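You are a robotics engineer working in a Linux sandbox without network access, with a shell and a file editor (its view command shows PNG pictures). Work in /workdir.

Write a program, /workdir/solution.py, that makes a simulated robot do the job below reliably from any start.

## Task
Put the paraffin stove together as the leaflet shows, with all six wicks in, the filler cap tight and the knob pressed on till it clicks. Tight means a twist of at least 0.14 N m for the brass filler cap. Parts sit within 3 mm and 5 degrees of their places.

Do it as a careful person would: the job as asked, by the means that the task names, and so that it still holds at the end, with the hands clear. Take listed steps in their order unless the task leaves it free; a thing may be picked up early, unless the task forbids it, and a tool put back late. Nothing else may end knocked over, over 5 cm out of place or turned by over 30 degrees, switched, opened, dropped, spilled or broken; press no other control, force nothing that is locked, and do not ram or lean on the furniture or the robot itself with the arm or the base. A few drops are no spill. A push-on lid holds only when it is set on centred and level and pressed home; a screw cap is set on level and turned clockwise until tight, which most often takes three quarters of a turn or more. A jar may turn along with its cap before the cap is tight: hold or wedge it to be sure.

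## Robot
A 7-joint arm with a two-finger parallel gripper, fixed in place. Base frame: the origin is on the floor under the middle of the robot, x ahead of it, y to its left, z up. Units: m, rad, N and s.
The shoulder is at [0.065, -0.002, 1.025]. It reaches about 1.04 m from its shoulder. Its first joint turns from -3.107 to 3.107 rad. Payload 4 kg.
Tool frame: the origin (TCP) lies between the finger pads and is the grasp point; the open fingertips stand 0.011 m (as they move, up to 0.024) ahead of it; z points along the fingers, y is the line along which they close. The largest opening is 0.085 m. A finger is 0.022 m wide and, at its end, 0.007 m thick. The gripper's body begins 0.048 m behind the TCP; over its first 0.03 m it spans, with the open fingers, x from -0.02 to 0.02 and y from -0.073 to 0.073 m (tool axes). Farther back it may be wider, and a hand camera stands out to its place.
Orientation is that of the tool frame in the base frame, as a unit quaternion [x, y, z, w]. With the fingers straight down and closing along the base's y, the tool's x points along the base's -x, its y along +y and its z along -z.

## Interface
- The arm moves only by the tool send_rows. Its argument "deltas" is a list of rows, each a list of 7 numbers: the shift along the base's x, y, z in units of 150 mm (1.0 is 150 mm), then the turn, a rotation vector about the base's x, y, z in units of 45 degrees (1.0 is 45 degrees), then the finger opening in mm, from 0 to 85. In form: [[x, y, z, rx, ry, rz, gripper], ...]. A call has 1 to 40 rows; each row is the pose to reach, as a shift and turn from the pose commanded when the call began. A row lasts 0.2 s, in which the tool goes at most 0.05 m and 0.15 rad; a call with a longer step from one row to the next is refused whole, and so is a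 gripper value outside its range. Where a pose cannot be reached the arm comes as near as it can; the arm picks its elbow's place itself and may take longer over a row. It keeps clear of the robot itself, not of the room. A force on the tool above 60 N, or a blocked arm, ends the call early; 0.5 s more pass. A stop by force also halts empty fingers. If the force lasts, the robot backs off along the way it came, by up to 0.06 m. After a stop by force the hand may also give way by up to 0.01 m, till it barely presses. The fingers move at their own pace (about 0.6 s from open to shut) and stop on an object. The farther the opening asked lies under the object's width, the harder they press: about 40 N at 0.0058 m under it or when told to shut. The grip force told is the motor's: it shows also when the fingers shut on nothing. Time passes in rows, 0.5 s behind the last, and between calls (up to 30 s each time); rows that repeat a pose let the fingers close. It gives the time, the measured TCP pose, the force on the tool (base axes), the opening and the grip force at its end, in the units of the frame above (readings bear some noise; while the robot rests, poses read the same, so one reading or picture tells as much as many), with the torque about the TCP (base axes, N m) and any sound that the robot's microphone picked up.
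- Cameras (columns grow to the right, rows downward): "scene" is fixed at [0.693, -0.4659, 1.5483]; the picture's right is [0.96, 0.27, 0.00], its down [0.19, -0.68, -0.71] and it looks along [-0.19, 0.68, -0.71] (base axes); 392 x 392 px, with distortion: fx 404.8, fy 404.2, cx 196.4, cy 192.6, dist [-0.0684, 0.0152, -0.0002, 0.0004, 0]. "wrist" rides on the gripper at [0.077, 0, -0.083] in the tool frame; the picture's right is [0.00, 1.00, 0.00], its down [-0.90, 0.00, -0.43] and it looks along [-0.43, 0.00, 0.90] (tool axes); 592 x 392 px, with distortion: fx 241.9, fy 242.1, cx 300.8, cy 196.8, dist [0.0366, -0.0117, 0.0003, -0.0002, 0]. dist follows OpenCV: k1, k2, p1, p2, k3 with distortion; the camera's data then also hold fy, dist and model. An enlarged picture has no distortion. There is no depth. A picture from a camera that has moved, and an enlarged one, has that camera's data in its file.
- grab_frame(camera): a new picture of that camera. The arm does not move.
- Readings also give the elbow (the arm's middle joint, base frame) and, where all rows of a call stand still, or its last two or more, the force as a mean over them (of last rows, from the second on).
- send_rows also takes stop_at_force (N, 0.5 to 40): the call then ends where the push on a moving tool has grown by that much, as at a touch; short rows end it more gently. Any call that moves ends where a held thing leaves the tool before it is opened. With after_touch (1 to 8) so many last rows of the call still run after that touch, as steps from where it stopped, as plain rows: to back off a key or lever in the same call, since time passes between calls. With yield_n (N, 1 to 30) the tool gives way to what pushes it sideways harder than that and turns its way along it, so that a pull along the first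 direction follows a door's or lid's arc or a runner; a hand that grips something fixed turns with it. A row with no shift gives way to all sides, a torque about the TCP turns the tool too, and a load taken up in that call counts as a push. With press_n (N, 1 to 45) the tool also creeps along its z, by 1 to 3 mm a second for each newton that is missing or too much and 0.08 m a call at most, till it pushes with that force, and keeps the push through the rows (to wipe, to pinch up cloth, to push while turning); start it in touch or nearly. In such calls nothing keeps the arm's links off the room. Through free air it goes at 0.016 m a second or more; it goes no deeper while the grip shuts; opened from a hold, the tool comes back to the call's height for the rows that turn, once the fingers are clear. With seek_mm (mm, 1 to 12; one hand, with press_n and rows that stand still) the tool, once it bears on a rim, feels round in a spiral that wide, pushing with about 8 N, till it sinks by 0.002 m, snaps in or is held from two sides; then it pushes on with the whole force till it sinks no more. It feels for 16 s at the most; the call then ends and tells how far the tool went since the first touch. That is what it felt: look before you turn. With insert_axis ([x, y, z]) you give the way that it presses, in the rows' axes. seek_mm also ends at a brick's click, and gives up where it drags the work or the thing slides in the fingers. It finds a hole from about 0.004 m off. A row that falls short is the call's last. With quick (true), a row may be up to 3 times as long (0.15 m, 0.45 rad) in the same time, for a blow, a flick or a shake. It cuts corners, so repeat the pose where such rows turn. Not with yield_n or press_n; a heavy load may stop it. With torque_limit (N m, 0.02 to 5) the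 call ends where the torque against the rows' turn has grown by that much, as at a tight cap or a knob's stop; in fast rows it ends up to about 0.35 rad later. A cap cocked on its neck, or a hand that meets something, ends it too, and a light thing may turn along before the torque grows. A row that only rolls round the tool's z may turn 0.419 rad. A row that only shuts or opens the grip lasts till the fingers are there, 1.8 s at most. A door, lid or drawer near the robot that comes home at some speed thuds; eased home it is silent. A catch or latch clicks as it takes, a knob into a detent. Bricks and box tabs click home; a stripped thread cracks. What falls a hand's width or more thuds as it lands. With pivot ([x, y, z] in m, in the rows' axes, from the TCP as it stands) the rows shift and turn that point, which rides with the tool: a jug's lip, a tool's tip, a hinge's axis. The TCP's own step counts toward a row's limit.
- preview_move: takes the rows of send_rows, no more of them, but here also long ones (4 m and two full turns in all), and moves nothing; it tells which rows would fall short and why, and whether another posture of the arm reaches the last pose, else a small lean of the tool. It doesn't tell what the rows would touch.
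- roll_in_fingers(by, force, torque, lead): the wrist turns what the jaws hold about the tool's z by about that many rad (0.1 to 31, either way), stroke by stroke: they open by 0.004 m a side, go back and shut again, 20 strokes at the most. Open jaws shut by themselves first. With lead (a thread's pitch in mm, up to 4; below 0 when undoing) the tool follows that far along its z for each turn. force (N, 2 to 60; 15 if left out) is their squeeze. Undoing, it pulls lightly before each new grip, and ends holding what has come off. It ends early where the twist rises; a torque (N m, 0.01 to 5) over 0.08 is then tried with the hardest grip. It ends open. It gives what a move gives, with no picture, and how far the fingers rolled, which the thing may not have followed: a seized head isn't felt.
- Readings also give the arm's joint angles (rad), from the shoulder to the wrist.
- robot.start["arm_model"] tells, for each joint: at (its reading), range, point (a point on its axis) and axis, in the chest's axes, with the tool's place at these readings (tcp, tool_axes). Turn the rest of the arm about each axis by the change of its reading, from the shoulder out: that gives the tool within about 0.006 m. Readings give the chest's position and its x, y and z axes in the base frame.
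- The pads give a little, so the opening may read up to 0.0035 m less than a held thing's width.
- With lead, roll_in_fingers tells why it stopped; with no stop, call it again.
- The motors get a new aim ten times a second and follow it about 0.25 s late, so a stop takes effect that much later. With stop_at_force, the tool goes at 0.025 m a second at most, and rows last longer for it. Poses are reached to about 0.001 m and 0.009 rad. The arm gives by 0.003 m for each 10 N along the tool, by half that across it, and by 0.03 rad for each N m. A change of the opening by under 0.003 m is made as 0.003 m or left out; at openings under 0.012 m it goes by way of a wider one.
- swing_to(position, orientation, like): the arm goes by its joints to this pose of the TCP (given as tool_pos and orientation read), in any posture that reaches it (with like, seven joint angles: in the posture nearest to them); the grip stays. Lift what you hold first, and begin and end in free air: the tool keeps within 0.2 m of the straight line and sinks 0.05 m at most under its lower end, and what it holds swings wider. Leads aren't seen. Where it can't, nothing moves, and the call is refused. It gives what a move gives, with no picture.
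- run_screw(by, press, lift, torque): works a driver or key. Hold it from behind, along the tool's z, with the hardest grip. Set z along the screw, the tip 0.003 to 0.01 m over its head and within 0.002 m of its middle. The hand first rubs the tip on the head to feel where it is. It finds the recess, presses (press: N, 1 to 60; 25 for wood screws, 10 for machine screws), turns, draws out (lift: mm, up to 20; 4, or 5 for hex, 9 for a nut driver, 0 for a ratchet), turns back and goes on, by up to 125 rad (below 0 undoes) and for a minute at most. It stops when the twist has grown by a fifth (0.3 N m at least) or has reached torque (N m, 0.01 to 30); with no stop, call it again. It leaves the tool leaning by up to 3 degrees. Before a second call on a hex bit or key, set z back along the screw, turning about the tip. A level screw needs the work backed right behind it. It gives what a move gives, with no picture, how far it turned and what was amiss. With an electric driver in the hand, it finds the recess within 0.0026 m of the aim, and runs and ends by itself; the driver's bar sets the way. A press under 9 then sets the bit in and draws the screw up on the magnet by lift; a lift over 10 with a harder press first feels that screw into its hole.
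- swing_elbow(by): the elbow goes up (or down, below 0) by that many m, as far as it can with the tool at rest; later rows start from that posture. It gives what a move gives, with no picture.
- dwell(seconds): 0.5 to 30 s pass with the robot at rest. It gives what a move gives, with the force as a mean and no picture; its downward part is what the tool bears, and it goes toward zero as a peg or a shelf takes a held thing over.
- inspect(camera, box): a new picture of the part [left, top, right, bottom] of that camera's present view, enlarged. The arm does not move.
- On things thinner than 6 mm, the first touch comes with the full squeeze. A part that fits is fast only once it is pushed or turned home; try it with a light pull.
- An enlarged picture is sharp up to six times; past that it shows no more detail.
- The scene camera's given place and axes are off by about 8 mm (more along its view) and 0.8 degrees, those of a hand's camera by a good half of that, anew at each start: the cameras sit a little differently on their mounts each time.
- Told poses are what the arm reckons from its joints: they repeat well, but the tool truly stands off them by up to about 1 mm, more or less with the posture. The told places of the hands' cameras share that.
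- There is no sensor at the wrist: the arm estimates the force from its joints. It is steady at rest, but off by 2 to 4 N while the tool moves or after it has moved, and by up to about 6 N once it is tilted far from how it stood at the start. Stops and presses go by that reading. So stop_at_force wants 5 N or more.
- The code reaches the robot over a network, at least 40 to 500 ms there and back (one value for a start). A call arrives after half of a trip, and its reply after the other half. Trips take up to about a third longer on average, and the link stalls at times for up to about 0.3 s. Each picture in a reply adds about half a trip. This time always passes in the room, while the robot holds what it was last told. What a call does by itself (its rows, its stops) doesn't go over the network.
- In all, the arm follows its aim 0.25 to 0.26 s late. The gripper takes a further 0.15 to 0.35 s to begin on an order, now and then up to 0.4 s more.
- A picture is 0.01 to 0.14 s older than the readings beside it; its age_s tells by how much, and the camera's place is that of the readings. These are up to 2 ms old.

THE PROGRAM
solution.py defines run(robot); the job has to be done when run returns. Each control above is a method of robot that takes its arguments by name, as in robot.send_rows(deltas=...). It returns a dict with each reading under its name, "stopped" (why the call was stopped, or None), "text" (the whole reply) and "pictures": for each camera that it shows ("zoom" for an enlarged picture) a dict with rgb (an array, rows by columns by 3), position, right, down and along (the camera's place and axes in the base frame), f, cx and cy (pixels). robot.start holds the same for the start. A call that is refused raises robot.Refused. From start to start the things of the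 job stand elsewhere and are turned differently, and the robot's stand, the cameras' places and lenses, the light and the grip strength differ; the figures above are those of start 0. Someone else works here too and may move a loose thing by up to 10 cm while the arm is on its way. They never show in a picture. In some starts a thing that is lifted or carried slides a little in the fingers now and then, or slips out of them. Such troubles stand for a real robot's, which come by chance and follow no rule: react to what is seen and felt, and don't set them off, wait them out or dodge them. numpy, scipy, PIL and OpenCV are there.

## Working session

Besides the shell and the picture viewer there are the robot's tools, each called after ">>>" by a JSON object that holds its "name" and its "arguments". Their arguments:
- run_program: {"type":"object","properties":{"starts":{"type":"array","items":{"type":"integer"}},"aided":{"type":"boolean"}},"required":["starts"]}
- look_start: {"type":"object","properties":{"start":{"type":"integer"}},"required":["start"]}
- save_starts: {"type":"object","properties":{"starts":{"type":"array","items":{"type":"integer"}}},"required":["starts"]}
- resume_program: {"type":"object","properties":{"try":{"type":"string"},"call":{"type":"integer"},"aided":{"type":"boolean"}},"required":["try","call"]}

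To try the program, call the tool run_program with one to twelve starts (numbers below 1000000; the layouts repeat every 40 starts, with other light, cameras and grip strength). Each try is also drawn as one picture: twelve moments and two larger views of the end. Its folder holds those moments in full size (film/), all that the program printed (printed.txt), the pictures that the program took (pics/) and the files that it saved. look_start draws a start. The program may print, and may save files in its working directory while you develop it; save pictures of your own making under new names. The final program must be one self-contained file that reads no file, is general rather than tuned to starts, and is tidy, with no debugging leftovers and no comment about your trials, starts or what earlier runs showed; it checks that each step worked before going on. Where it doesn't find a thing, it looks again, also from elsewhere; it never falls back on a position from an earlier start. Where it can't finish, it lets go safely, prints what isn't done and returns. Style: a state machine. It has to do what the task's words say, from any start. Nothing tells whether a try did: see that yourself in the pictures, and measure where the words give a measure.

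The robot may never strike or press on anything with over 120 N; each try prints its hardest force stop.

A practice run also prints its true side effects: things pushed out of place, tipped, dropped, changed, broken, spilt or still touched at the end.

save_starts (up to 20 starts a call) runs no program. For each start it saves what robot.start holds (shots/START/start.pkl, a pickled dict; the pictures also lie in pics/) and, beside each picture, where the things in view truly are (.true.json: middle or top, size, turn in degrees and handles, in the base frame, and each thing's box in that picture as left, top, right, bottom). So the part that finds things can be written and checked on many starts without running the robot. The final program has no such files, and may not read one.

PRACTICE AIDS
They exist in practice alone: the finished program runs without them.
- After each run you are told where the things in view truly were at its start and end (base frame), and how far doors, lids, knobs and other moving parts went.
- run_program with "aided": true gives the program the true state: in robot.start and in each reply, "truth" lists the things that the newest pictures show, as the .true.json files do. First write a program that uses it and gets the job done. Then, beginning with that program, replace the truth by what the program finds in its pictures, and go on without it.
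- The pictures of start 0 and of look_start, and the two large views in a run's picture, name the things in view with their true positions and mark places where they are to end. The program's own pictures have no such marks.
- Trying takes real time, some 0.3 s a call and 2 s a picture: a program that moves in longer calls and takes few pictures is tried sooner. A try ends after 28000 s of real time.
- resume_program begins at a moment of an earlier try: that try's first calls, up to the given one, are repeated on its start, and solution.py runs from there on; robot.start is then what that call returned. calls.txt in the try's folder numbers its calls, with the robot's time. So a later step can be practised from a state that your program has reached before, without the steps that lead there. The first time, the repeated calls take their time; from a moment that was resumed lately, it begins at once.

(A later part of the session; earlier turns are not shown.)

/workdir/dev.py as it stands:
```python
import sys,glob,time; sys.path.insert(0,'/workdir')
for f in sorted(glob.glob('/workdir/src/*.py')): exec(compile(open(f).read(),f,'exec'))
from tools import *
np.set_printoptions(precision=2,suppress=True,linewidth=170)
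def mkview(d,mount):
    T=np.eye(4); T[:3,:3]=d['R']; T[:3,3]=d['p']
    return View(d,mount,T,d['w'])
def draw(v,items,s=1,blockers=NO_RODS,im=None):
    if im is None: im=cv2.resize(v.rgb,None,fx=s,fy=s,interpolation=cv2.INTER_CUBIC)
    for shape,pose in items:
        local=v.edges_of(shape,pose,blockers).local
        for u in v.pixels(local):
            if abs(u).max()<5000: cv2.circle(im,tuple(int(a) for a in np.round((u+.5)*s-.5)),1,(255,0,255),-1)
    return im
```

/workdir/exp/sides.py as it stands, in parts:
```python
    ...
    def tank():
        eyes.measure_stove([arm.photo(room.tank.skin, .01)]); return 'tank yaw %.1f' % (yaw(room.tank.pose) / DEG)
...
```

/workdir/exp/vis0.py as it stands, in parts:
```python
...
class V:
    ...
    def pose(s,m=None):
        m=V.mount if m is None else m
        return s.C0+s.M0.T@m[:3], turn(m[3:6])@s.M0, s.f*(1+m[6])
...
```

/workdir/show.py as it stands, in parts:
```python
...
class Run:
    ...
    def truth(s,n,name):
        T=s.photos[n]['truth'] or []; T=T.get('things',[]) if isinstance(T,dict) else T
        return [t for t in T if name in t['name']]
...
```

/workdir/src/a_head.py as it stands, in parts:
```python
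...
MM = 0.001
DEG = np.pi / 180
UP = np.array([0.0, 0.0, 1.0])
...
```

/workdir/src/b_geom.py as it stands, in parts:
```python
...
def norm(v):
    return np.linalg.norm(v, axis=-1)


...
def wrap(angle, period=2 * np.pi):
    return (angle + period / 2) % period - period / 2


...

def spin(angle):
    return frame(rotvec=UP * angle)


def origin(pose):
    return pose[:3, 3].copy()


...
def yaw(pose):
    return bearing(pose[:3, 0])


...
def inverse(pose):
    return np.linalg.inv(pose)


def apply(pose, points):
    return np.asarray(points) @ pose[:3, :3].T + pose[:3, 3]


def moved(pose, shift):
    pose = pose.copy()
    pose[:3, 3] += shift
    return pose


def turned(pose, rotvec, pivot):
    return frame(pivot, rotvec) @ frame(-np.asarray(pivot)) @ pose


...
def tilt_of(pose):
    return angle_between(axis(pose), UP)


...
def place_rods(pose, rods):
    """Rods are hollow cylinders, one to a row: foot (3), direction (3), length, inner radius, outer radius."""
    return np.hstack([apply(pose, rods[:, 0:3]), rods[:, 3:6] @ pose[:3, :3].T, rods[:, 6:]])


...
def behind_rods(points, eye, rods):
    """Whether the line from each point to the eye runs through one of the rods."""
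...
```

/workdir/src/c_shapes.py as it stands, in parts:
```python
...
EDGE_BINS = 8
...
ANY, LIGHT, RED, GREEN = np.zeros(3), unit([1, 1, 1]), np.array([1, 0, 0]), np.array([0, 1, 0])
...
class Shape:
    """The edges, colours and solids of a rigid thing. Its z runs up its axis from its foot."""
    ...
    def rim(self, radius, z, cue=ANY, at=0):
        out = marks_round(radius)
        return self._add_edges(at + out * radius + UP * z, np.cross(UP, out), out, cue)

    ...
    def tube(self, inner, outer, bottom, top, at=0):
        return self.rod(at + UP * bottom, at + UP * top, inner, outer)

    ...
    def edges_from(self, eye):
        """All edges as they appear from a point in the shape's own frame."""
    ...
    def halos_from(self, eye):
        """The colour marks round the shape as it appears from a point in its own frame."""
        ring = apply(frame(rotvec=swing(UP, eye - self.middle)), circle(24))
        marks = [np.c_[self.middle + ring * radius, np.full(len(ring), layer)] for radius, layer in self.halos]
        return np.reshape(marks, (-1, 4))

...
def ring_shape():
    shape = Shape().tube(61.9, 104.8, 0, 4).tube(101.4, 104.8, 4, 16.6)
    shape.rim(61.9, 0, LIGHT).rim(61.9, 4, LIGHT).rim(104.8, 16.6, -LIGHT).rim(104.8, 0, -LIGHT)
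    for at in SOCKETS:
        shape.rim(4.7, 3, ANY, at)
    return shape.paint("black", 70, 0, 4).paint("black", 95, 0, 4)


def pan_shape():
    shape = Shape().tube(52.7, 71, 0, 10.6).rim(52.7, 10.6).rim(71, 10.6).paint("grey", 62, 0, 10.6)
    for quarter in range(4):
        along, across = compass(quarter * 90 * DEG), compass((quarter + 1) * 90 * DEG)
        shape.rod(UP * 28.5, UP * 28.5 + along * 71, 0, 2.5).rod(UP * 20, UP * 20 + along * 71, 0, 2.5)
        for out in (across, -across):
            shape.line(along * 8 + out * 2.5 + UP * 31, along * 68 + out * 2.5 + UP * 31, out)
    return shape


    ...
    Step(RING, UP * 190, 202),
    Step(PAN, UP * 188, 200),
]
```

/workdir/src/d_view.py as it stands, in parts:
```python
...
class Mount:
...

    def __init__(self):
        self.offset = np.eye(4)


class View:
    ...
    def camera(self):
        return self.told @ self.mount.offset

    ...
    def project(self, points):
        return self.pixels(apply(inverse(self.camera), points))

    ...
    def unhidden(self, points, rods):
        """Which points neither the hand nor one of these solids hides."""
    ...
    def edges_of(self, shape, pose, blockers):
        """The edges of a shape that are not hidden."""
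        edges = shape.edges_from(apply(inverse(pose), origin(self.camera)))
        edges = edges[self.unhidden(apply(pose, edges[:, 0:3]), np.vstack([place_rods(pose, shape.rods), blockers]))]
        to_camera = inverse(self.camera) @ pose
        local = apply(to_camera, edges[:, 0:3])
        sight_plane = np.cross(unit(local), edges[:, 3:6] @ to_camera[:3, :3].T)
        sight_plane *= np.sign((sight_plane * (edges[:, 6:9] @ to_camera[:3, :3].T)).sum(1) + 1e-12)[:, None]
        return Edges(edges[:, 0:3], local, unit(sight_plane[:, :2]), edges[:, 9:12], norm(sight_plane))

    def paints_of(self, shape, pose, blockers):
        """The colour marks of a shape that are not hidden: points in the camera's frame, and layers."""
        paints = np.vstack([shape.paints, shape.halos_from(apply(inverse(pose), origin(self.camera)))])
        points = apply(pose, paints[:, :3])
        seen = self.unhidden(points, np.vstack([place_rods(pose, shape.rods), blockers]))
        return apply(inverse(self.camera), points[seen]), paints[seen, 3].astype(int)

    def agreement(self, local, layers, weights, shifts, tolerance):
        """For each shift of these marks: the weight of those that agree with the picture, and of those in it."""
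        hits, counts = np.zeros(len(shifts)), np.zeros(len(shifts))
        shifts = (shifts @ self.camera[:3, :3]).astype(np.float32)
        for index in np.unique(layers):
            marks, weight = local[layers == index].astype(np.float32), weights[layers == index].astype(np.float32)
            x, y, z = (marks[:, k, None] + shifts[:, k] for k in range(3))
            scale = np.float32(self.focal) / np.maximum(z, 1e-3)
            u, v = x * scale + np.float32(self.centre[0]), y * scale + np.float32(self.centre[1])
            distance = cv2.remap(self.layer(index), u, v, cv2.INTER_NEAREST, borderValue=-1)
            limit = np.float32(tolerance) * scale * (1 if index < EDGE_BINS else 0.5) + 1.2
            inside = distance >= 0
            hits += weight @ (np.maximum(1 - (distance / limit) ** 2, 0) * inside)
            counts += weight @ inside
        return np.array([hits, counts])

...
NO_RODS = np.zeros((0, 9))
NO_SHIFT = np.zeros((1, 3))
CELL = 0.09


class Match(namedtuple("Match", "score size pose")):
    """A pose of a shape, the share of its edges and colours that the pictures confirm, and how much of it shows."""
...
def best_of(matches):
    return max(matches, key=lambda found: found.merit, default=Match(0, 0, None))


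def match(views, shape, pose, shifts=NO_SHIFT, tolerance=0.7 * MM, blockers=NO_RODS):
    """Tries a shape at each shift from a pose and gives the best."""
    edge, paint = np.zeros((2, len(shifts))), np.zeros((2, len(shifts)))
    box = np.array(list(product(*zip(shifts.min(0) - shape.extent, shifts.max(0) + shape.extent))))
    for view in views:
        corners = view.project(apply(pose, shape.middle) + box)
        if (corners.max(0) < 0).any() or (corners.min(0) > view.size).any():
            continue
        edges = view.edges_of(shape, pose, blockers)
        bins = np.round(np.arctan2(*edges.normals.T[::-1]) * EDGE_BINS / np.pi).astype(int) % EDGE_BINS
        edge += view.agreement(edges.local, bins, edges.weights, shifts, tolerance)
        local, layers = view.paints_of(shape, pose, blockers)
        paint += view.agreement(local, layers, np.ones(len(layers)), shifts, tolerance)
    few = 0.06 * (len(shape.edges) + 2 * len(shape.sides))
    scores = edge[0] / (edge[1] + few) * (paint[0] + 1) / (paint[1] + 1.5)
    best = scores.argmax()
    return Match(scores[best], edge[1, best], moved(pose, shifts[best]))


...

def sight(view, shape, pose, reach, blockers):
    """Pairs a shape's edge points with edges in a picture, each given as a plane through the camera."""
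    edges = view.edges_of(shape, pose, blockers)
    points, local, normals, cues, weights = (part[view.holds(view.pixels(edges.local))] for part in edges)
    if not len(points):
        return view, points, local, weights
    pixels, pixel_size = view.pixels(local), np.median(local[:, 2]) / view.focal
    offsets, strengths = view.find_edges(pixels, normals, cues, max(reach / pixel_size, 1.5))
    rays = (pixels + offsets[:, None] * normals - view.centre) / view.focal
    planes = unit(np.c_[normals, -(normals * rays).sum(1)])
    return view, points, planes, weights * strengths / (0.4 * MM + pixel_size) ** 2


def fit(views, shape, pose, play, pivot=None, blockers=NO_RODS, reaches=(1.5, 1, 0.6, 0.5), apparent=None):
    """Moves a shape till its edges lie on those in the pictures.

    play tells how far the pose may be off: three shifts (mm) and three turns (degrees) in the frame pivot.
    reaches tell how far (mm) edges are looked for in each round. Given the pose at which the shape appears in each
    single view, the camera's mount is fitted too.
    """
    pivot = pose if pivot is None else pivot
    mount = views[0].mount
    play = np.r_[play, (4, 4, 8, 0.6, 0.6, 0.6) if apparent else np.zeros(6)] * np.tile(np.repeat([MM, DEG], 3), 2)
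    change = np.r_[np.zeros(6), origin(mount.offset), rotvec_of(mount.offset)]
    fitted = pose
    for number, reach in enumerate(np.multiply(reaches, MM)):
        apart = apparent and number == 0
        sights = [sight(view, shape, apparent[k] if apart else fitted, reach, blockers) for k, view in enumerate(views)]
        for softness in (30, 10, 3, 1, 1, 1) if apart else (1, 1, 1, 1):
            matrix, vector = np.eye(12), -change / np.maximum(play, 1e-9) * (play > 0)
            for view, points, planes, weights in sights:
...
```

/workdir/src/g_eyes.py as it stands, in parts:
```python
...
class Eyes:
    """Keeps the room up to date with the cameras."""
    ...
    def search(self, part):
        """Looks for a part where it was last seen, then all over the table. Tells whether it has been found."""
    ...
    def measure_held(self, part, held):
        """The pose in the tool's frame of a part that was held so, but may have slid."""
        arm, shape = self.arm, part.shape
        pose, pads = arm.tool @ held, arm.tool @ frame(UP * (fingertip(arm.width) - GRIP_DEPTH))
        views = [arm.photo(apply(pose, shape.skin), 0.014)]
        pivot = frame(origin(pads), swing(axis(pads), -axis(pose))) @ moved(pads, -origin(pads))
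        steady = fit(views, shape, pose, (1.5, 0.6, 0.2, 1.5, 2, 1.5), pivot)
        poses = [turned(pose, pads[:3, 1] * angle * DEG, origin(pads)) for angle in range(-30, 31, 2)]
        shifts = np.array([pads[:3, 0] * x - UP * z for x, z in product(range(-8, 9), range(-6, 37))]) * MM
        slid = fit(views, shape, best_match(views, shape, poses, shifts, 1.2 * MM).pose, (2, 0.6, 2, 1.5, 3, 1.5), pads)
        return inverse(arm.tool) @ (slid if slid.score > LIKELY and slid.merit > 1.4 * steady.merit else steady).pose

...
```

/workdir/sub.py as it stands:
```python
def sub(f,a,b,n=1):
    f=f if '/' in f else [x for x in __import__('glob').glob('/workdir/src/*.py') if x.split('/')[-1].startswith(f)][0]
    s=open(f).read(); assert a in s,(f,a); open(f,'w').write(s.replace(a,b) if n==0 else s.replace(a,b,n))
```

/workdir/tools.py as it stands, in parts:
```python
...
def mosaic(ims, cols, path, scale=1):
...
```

View /workdir/tmp/show.png

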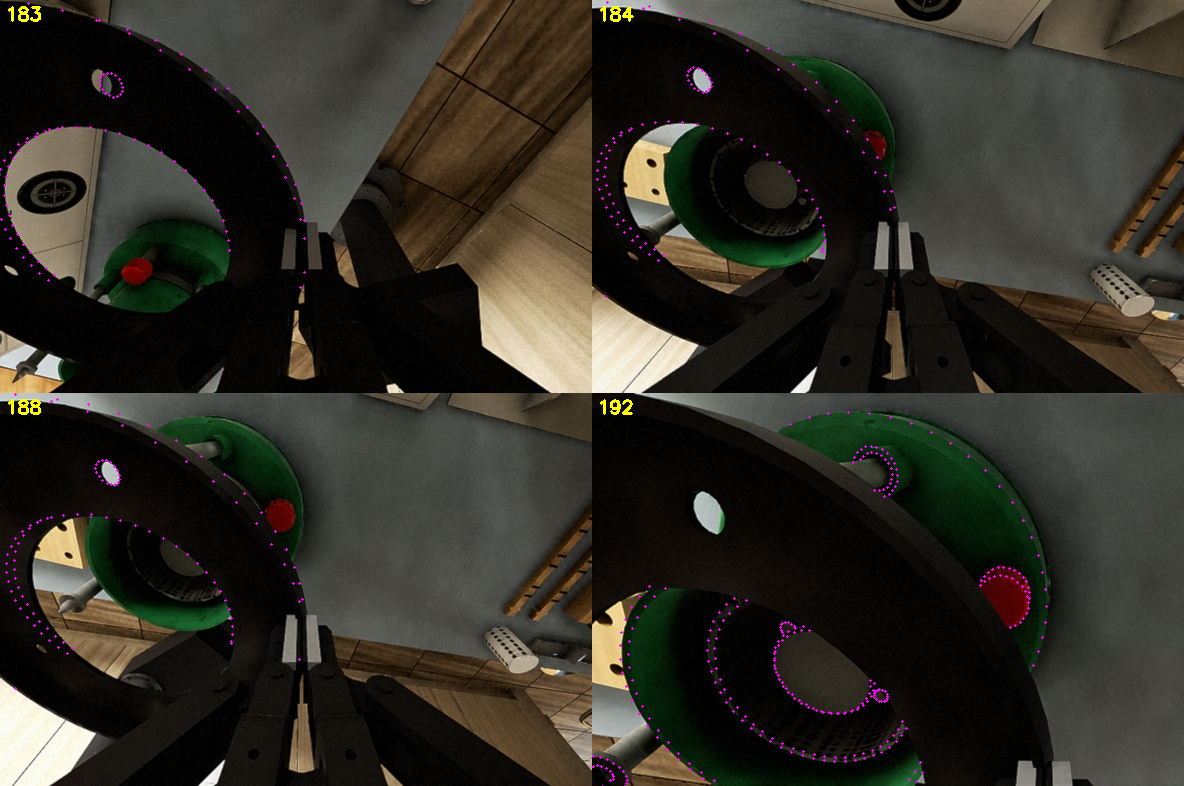

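```bash
cd /workdir && cat sub.py && cp -r src src_v2 && cat > tmp/ed1.py <<'EOF'
import sys; sys.path.insert(0,'/workdir')
from sub import sub
sub('b_','''def spin(angle):''','''def frames(shifts, rotvecs=None):
    poses = np.tile(np.eye(4), (len(shifts), 1, 1))
    poses[:, :3, 3] = shifts
    if rotvecs is not None:
        poses[:, :3, :3] = Rotation.from_rotvec(rotvecs).as_matrix()
    return poses


def spin(angle):''')
sub('c_','''    def __init__(self):
        self.edges = np.zeros((0, 12)) ''','''    def __init__(self, dark=False):
        self.dark = dark                    # whether only its outline shows
        self.edges = np.zeros((0, 12)) ''')
sub('c_','''    shape = Shape().tube(61.9, 104.8, 0, 4).tube(101.4, 104.8, 4, 16.6)''','''    shape = Shape(dark=True).tube(61.9, 76, 0, 4).tube(88, 104.8, 0, 4).tube(101.4, 104.8, 4, 16.6)''')
sub('c_','''shape.rim(4.7, 3, ANY, at)''','''shape.rim(4.3, 2, LIGHT, at)''')
sub('c_','''    shape = Shape().tube(52.7, 71, 0, 10.6).rim(52.7, 10.6).rim(71, 10.6).paint("grey", 62, 0, 10.6)''',
 '''    shape = Shape().tube(52.7, 60, 0, 8.5).tube(52.7, 71, 8.5, 10.6)
    shape.rim(52.7, 10.6).rim(71, 10.6).paint("grey", 62, 10.6)''')
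sub('c_','UP * 188, 200','UP * 185.5, 195')
sub('d_','''        edges = shape.edges_from(apply(inverse(pose), origin(self.camera)))
        edges = edges[self.unhidden(apply(pose, edges[:, 0:3]), np.vstack([place_rods(pose, shape.rods), blockers]))]
''','''        eye = apply(inverse(pose), origin(self.camera))
        edges = shape.edges_from(eye)
        edges = edges[~behind_rods(edges[:, 0:3] + shape.dark * (edges[:, 0:3] - eye), eye, shape.rods)]
        edges = edges[self.unhidden(apply(pose, edges[:, 0:3]), blockers)]
''')
sub('d_','''    def agreement(self, local, layers, weights, shifts, tolerance):
        """For each shift of these marks: the weight of those that agree with the picture, and of those in it."""
        hits, counts = np.zeros(len(shifts)), np.zeros(len(shifts))
        shifts = (shifts @ self.camera[:3, :3]).astype(np.float32)
        for index in np.unique(layers):
            marks, weight = local[layers == index].astype(np.float32), weights[layers == index].astype(np.float32)
            x, y, z = (marks[:, k, None] + shifts[:, k] for k in range(3))
''','''    def agreement(self, points, layers, weights, poses, tolerance):
        """For each pose of these marks: the weight of those that agree with the picture, and of those in it."""
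        hits, counts = np.zeros(len(poses)), np.zeros(len(poses))
        to_camera = np.tensordot(inverse(self.camera)[:3], poses.T, (1, 1)).astype(np.float32)
        points, weights = np.c_[points, np.ones(len(points))].astype(np.float32), weights.astype(np.float32)
        for index in np.unique(layers):
            (x, y, z), weight = points[layers == index] @ to_camera, weights[layers == index]
''')
sub('d_','''        """The colour marks of a shape that are not hidden: points in the camera's frame, and layers."""
        paints = np.vstack([shape.paints, shape.halos_from(apply(inverse(pose), origin(self.camera)))])
        points = apply(pose, paints[:, :3])
        seen = self.unhidden(points, np.vstack([place_rods(pose, shape.rods), blockers]))
        return apply(inverse(self.camera), points[seen]), paints[seen, 3].astype(int)
''','''        """The colour marks of a shape that are not hidden: their points and their layers."""
        paints = np.vstack([shape.paints, shape.halos_from(apply(inverse(pose), origin(self.camera)))])
        seen = self.unhidden(apply(pose, paints[:, :3]), np.vstack([place_rods(pose, shape.rods), blockers]))
        return paints[seen, :3], paints[seen, 3].astype(int)
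''')
s=open('/workdir/src/d_view.py').read()
a=s.index('def match('); b=s.index('def sight(')
s=s[:a]+'''def match_among(views, shape, pose, trials, tolerance, blockers):
    """The best of these trial poses, which all lie near a pose."""
    edge, paint = np.zeros((2, len(trials))), np.zeros((2, len(trials)))
    middles = trials[:, :3, :3] @ shape.middle + trials[:, :3, 3]
    box = np.array(list(product(*zip(middles.min(0) - shape.extent, middles.max(0) + shape.extent))))
    for view in views:
        corners = view.project(box)
        if (corners.max(0) < 0).any() or (corners.min(0) > view.size).any():
            continue
        edges = view.edges_of(shape, pose, blockers)
        bins = np.round(np.arctan2(*edges.normals.T[::-1]) * EDGE_BINS / np.pi).astype(int) % EDGE_BINS
        edge += view.agreement(edges.points, bins, edges.weights, trials, tolerance)
        points, layers = view.paints_of(shape, pose, blockers)
        paint += view.agreement(points, layers, np.ones(len(layers)), trials, tolerance)
    few = 0.06 * (len(shape.edges) + 2 * len(shape.sides))
    scores = edge[0] / (edge[1] + few) * (paint[0] + 1) / (paint[1] + 1.5)
    best = scores.argmax()
    return Match(scores[best], edge[1, best], trials[best])


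def match(views, shape, pose, shifts=NO_SHIFT, tolerance=0.7 * MM, blockers=NO_RODS):
    """Tries a shape at each shift from a pose and gives the best."""
    trials = np.tile(pose, (len(shifts), 1, 1))
    trials[:, :3, 3] += shifts
    return match_among(views, shape, pose, trials, tolerance, blockers)


def best_match(views, shape, poses, shifts=NO_SHIFT, tolerance=0.7 * MM, blockers=NO_RODS):
    return best_of(match(views, shape, pose, shifts, tolerance, blockers) for pose in poses)


def hunt(views, shape, pose, spans, pivot, blockers=NO_RODS):
    """Closes in on a pose that is off by up to three shifts (mm) and three turns (degrees) in the frame pivot."""
    spans, on_pivot = spans * PLAY_UNITS, inverse(pivot) @ pose
    levers = np.r_[1, 1, 1, norm(np.cross(np.eye(3)[:, None], apply(on_pivot, shape.skin))).max(1)]
    sizes = MM * 1.15 ** np.arange(30)
    while True:
        counts = np.maximum(2 * spans * levers / sizes[:, None], 1).prod(1)
        size = sizes[np.argmax(counts < len(SCATTER) / 2)]
        offsets = SCATTER[:int(4 * counts[0]) + 20] * spans
        trials = frames(offsets[:, :3], offsets[:, 3:])
        found = match_among(views, shape, pivot @ on_pivot, pivot @ trials @ on_pivot, max(0.8 * size, MM), blockers)
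        if size == sizes[0]:
            return found
        on_pivot = inverse(pivot) @ found.pose
        spans = np.minimum(spans, np.maximum(spans / 2, size / levers)) * 0.9


'''+s[b:]
s=s.replace('''CELL = 0.09
''','''CELL = 0.09
PLAY_UNITS = np.repeat([MM, DEG], 3)
SCATTER = np.vstack([np.zeros(6), np.random.default_rng(0).uniform(-1, 1, (6000, 6))])
''').replace("np.tile(np.repeat([MM, DEG], 3), 2)","np.tile(PLAY_UNITS, 2)")
open('/workdir/src/d_view.py','w').write(s)
s=open('/workdir/src/g_eyes.py').read()
a=s.index('        steady = fit(views'); b=s.index('        return inverse(arm.tool) @ (slid')
s=s[:a]+'''        rough = hunt(views, shape, pose, (1, 0, 0, 3, 3, 6 * bool(part.kind.symmetry)), pivot)
        steady = fit(views, shape, rough.pose, (1.5, 0.6, 0.2, 1.5, 2, 1.5), pivot)
        starts = [turned(moved(pose, -UP * drop * MM), pads[:3, 1] * angle * DEG, origin(pads))
                  for angle, drop in product(range(-28, 29, 14), (4, 26))]
        rough = best_of(hunt(views, shape, start, (8, 0, 12, 9, 8, 6), pads) for start in starts)
        slid = fit(views, shape, rough.pose, (2, 0.6, 2, 1.5, 3, 1.5), pads)
'''+s[b:]
open('/workdir/src/g_eyes.py','w').write(s)
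EOF
python tmp/ed1.py && cat > t13.py <<'EOF'
from show import *
TN = {'knob':'red wick knob','filler cap':'brass filler cap','wick':'cotton wick','inner sleeve':'inner burner sleeve','outer sleeve':'outer burner sleeve','chimney':'green chimney','leg':'stove leg','top ring':'black top ring','pan support':'pan support','tank':'stove tank'}
class FakeArm:
    def __init__(s,R,e): s.R,s.e=R,e; s.tool=e['snap']['tool']; s.width=e['snap']['width']; s.k=0; s.opening=e['snap']['opening']
    def photo(s,*a): s.k+=1; return s.R.view(s.e['views'][min(s.k,len(s.e['views']))-1])
import dev
FITS=[]; _f=dev.fit
def _fit(*a,**k): r=_f(*a,**k); FITS.append(r); return r
dev.fit=_fit
if __name__=='__main__':
  ims=[]
  for run in sys.argv[2:]:
    R=Run(run); print(run); prev=None
    for e in R.log:
        if e['what']=='approach': prev=None
        if e['what']=='measure_held':
            room,part=R.room(e['snap'])
            if not re.search(sys.argv[1],part.kind.name): continue
            n=e['views'][0]; t=R.truth(n,TN[part.kind.name]); tool=e['snap']['tool']; prior=e['args'][0] if prev is None else prev
            FITS.clear(); t0=time.time(); res=prev=Eyes(FakeArm(R,e),room).measure_held(part,prior); dt=time.time()-t0
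            if not t: continue
            c=apply(tool@res,part.shape.middle); t=min(t,key=lambda t:norm(t['centre']-c))
            tk=R.truth(n,'stove tank'); off=(np.array(tk[0]['centre'])-room.tank.middle) if tk else 0
            sym=part.kind.symmetry/DEG or 1e-3
            print(n,part.kind.name,' '.join('%.2f/%.0f'%(m.score,m.merit) for m in FITS),'err(tool)',np.round(((np.array(t['centre'])-off-c)@tool[:3,:3])*1e3,1),'yaw err %.1f'%wrap(t['yaw']-yaw(tool@res)/DEG,sym),'tilt',t['tilt'],'fit %.1f'%(tilt_of(tool@res)/DEG),'w %.1f'%(e['snap']['width']*1e3),'%.1fs'%dt)
            if n in (184,188,177,176,168,193): ims.append(draw(R.view(n),[(part.shape,tool@res)]))
  if ims: mosaic(ims[:6],3,'tmp/show.png',.8)
EOF
python t13.py ring 020_start3 020_start2 020_start0
```

```text
def sub(f,a,b,n=1):
    f=f if '/' in f else [x for x in __import__('glob').glob('/workdir/src/*.py') if x.split('/')[-1].startswith(f)][0]
    s=open(f).read(); assert a in s,(f,a); open(f,'w').write(s.replace(a,b) if n==0 else s.replace(a,b,n))
020_start3
165 top ring 0.56/27 0.54/27 err(tool) [-0.6  0.5 -0.6] yaw err -0.4 tilt 1 fit 1.5 w 2.2 1.0s
166 top ring 0.56/26 0.57/28 err(tool) [-0.7  0.1  0. ] yaw err -0.9 tilt 1 fit 1.7 w 2.2 0.7s
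167 top ring 0.55/26 0.54/26 err(tool) [-0.4  0.4 -0.2] yaw err -0.4 tilt 1 fit 0.8 w 2.2 0.9s
170 top ring 0.54/25 0.58/28 err(tool) [-0.2 -0.  -0.3] yaw err -0.2 tilt 1 fit 1.5 w 2.2 1.4s
173 top ring 0.56/26 0.56/26 err(tool) [-0.2 -0.3 -0.7] yaw err -0.3 tilt 1 fit 1.3 w 1.9 0.7s
176 top ring 0.53/25 0.57/27 err(tool) [-0.7 -0.5 -0.1] yaw err -0.3 tilt 1 fit 1.8 w 1.9 0.6s
179 top ring 0.57/27 0.59/30 err(tool) [-0.7 -0.1 -0.2] yaw err -0.4 tilt 1 fit 1.6 w 1.9 0.7s
182 top ring 0.66/36 0.67/41 err(tool) [-0.6  0.1 -0.3] yaw err 0.1 tilt 1 fit 1.3 w 3.0 0.4s
183 top ring 0.67/38 0.65/39 err(tool) [-0.4  0.1 -0. ] yaw err 0.1 tilt 1 fit 1.3 w 3.0 0.8s
184 top ring 0.45/23 0.60/34 err(tool) [-0.3  1.2 -1.7] yaw err -0.6 tilt 5 fit 4.2 w 1.9 0.6s
187 top ring 0.66/38 0.67/38 err(tool) [ 0.3  0.8 -1.5] yaw err -0.7 tilt 5 fit 4.2 w 2.2 1.1s
188 top ring 0.68/39 0.67/40 err(tool) [-0.2  0.2 -2.1] yaw err 0.5 tilt 8 fit 7.7 w 2.2 1.2s
191 top ring 0.64/37 0.65/38 err(tool) [ 0.   0.3 -1.9] yaw err -0.1 tilt 8 fit 7.5 w 2.2 0.9s
020_start2
177 top ring 0.57/33 0.60/36 err(tool) [-0.4 -0.9 -0.3] yaw err 0.4 tilt 0 fit 0.6 w 2.7 1.1s
178 top ring 0.58/33 0.51/36 err(tool) [-0.3 -0.  -0. ] yaw err 0.2 tilt 0 fit 0.6 w 2.7 1.6s
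179 top ring 0.57/33 0.59/34 err(tool) [-1.1 -0.1  0.5] yaw err 0.2 tilt 2 fit 2.0 w 2.7 1.1s
182 top ring 0.60/34 0.58/34 err(tool) [-0.6  0.1 -0.2] yaw err 0.3 tilt 2 fit 2.6 w 2.7 0.9s
185 top ring 0.58/33 0.58/32 err(tool) [-0.6  0.6  0. ] yaw err 0.2 tilt 1 fit 1.7 w 2.7 1.3s
188 top ring 0.54/30 0.56/31 err(tool) [-0.6  0.4  0.6] yaw err -0.5 tilt 2 fit 2.1 w 2.7 0.9s
191 top ring 0.61/35 0.60/34 err(tool) [ 0.  -0.2  0. ] yaw err 0.1 tilt 1 fit 1.2 w 2.7 0.7s
194 top ring 0.58/33 0.60/36 err(tool) [-0.9  0.7 -0.3] yaw err 0.1 tilt 1 fit 1.8 w 2.7 1.1s
209 top ring 0.53/26 0.61/33 err(tool) [-1.5  0.9  1.3] yaw err -0.0 tilt 1 fit 1.4 w 4.0 0.7s
210 top ring 0.53/27 0.54/28 err(tool) [ 0.1 -0.5  0.1] yaw err 0.6 tilt 1 fit 0.5 w 4.0 0.7s
213 top ring 0.52/26 0.51/26 err(tool) [ 0.7 -0.1  0. ] yaw err 1.3 tilt 1 fit 0.6 w 4.0 0.7s
020_start0
176 top ring 0.60/30 0.64/34 err(tool) [-0.7 -1.1 -0.4] yaw err 0.2 tilt 3 fit 3.6 w 2.7 0.8s
177 top ring 0.60/30 0.63/33 err(tool) [-0.4 -0.3 -0.3] yaw err 0.1 tilt 4 fit 3.6 w 2.7 0.6s
178 top ring 0.55/28 0.60/30 err(tool) [-0.6 -0.7 -0.6] yaw err -0.2 tilt 4 fit 4.5 w 2.7 0.6s
181 top ring 0.56/28 0.61/31 err(tool) [-1.  -0.2 -0.2] yaw err 0.5 tilt 4 fit 5.2 w 2.7 1.0s
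184 top ring 0.57/28 0.56/28 err(tool) [ 0.5 -0.6 -0.3] yaw err -0.5 tilt 2 fit 2.1 w 2.7 1.0s
187 top ring 0.58/29 0.59/30 err(tool) [ 0.1 -0.7 -0.2] yaw err -0.1 tilt 2 fit 2.1 w 2.7 0.7s
190 top ring 0.59/30 0.60/31 err(tool) [ 0.1 -1.  -0.1] yaw err -1.0 tilt 2 fit 2.4 w 2.4 0.8s
193 top ring 0.49/17 0.55/19 err(tool) [-0.4 -1.  -0.9] yaw err 0.6 tilt 1 fit 1.9 w 2.7 0.5s
194 top ring 0.53/18 0.48/19 err(tool) [-0.7 -0.4 -0.7] yaw err -0.0 tilt 1 fit 2.2 w 2.7 0.9s
195 top ring 0.53/22 0.49/19 err(tool) [-0.5 -0.3 -0.4] yaw err -1.3 tilt 1 fit 2.4 w 2.1 0.9s
198 top ring 0.52/21 0.51/22 err(tool) [-0.  -0.9 -0.8] yaw err -1.3 tilt 1 fit 2.2 w 2.1 0.8s
201 top ring 0.48/19 0.44/20 err(tool) [ 0.  -0.4  0.1] yaw err -0.7 tilt 1 fit 2.0 w 2.1 0.7s
204 top ring 0.51/19 0.56/21 err(tool) [ 0.6 -1.  -0.2] yaw err -1.3 tilt 1 fit 0.8 w 2.1 0.8s
207 top ring 0.58/23 0.54/21 err(tool) [ 0.3 -0.7  0.2] yaw err -1.1 tilt 1 fit 1.3 w 2.1 0.8s
210 top ring 0.55/21 0.51/23 err(tool) [ 0.7 -0.6  0.9] yaw err -0.5 tilt 1 fit 1.3 w 2.1 0.6s
213 top ring 0.56/21 0.61/25 err(tool) [-0.3 -0.7 -0.6] yaw err -0.3 tilt 1 fit 1.9 w 2.7 0.8s
214 top ring 0.56/21 0.61/25 err(tool) [-0.  -0.4 -1.3] yaw err -1.0 tilt 1 fit 2.5 w 2.7 0.9s
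```

```bash
cd /workdir && sed -i "s/'%.1fs'%dt)/'%.1fs'%dt,'apart %.1f'%(norm(apply(FITS[0].pose,part.shape.skin)-apply(FITS[1].pose,part.shape.skin)).max()*1e3),'ratio %.2f'%(FITS[1].merit\/max(FITS[0].merit,1)))/" t13.py && (python t13.py 'knob|cap|wick|sleeve|chim|leg|pan' 020_start3 020_start2 > tmp/o1.txt & python t13.py 'knob|cap|wick|sleeve|chim|leg|pan' 020_start1 020_start0 > tmp/o2.txt; wait); cat tmp/o1.txt tmp/o2.txt | wc -l; cat tmp/o1.txt tmp/o2.txt | awk '$NF>1.2 || $(NF-2)>6 || /pan|start/' 
```

```text
195awk: cmd. line:1: (FILENAME=- FNR=1) fatal: attempt to access field -1
```

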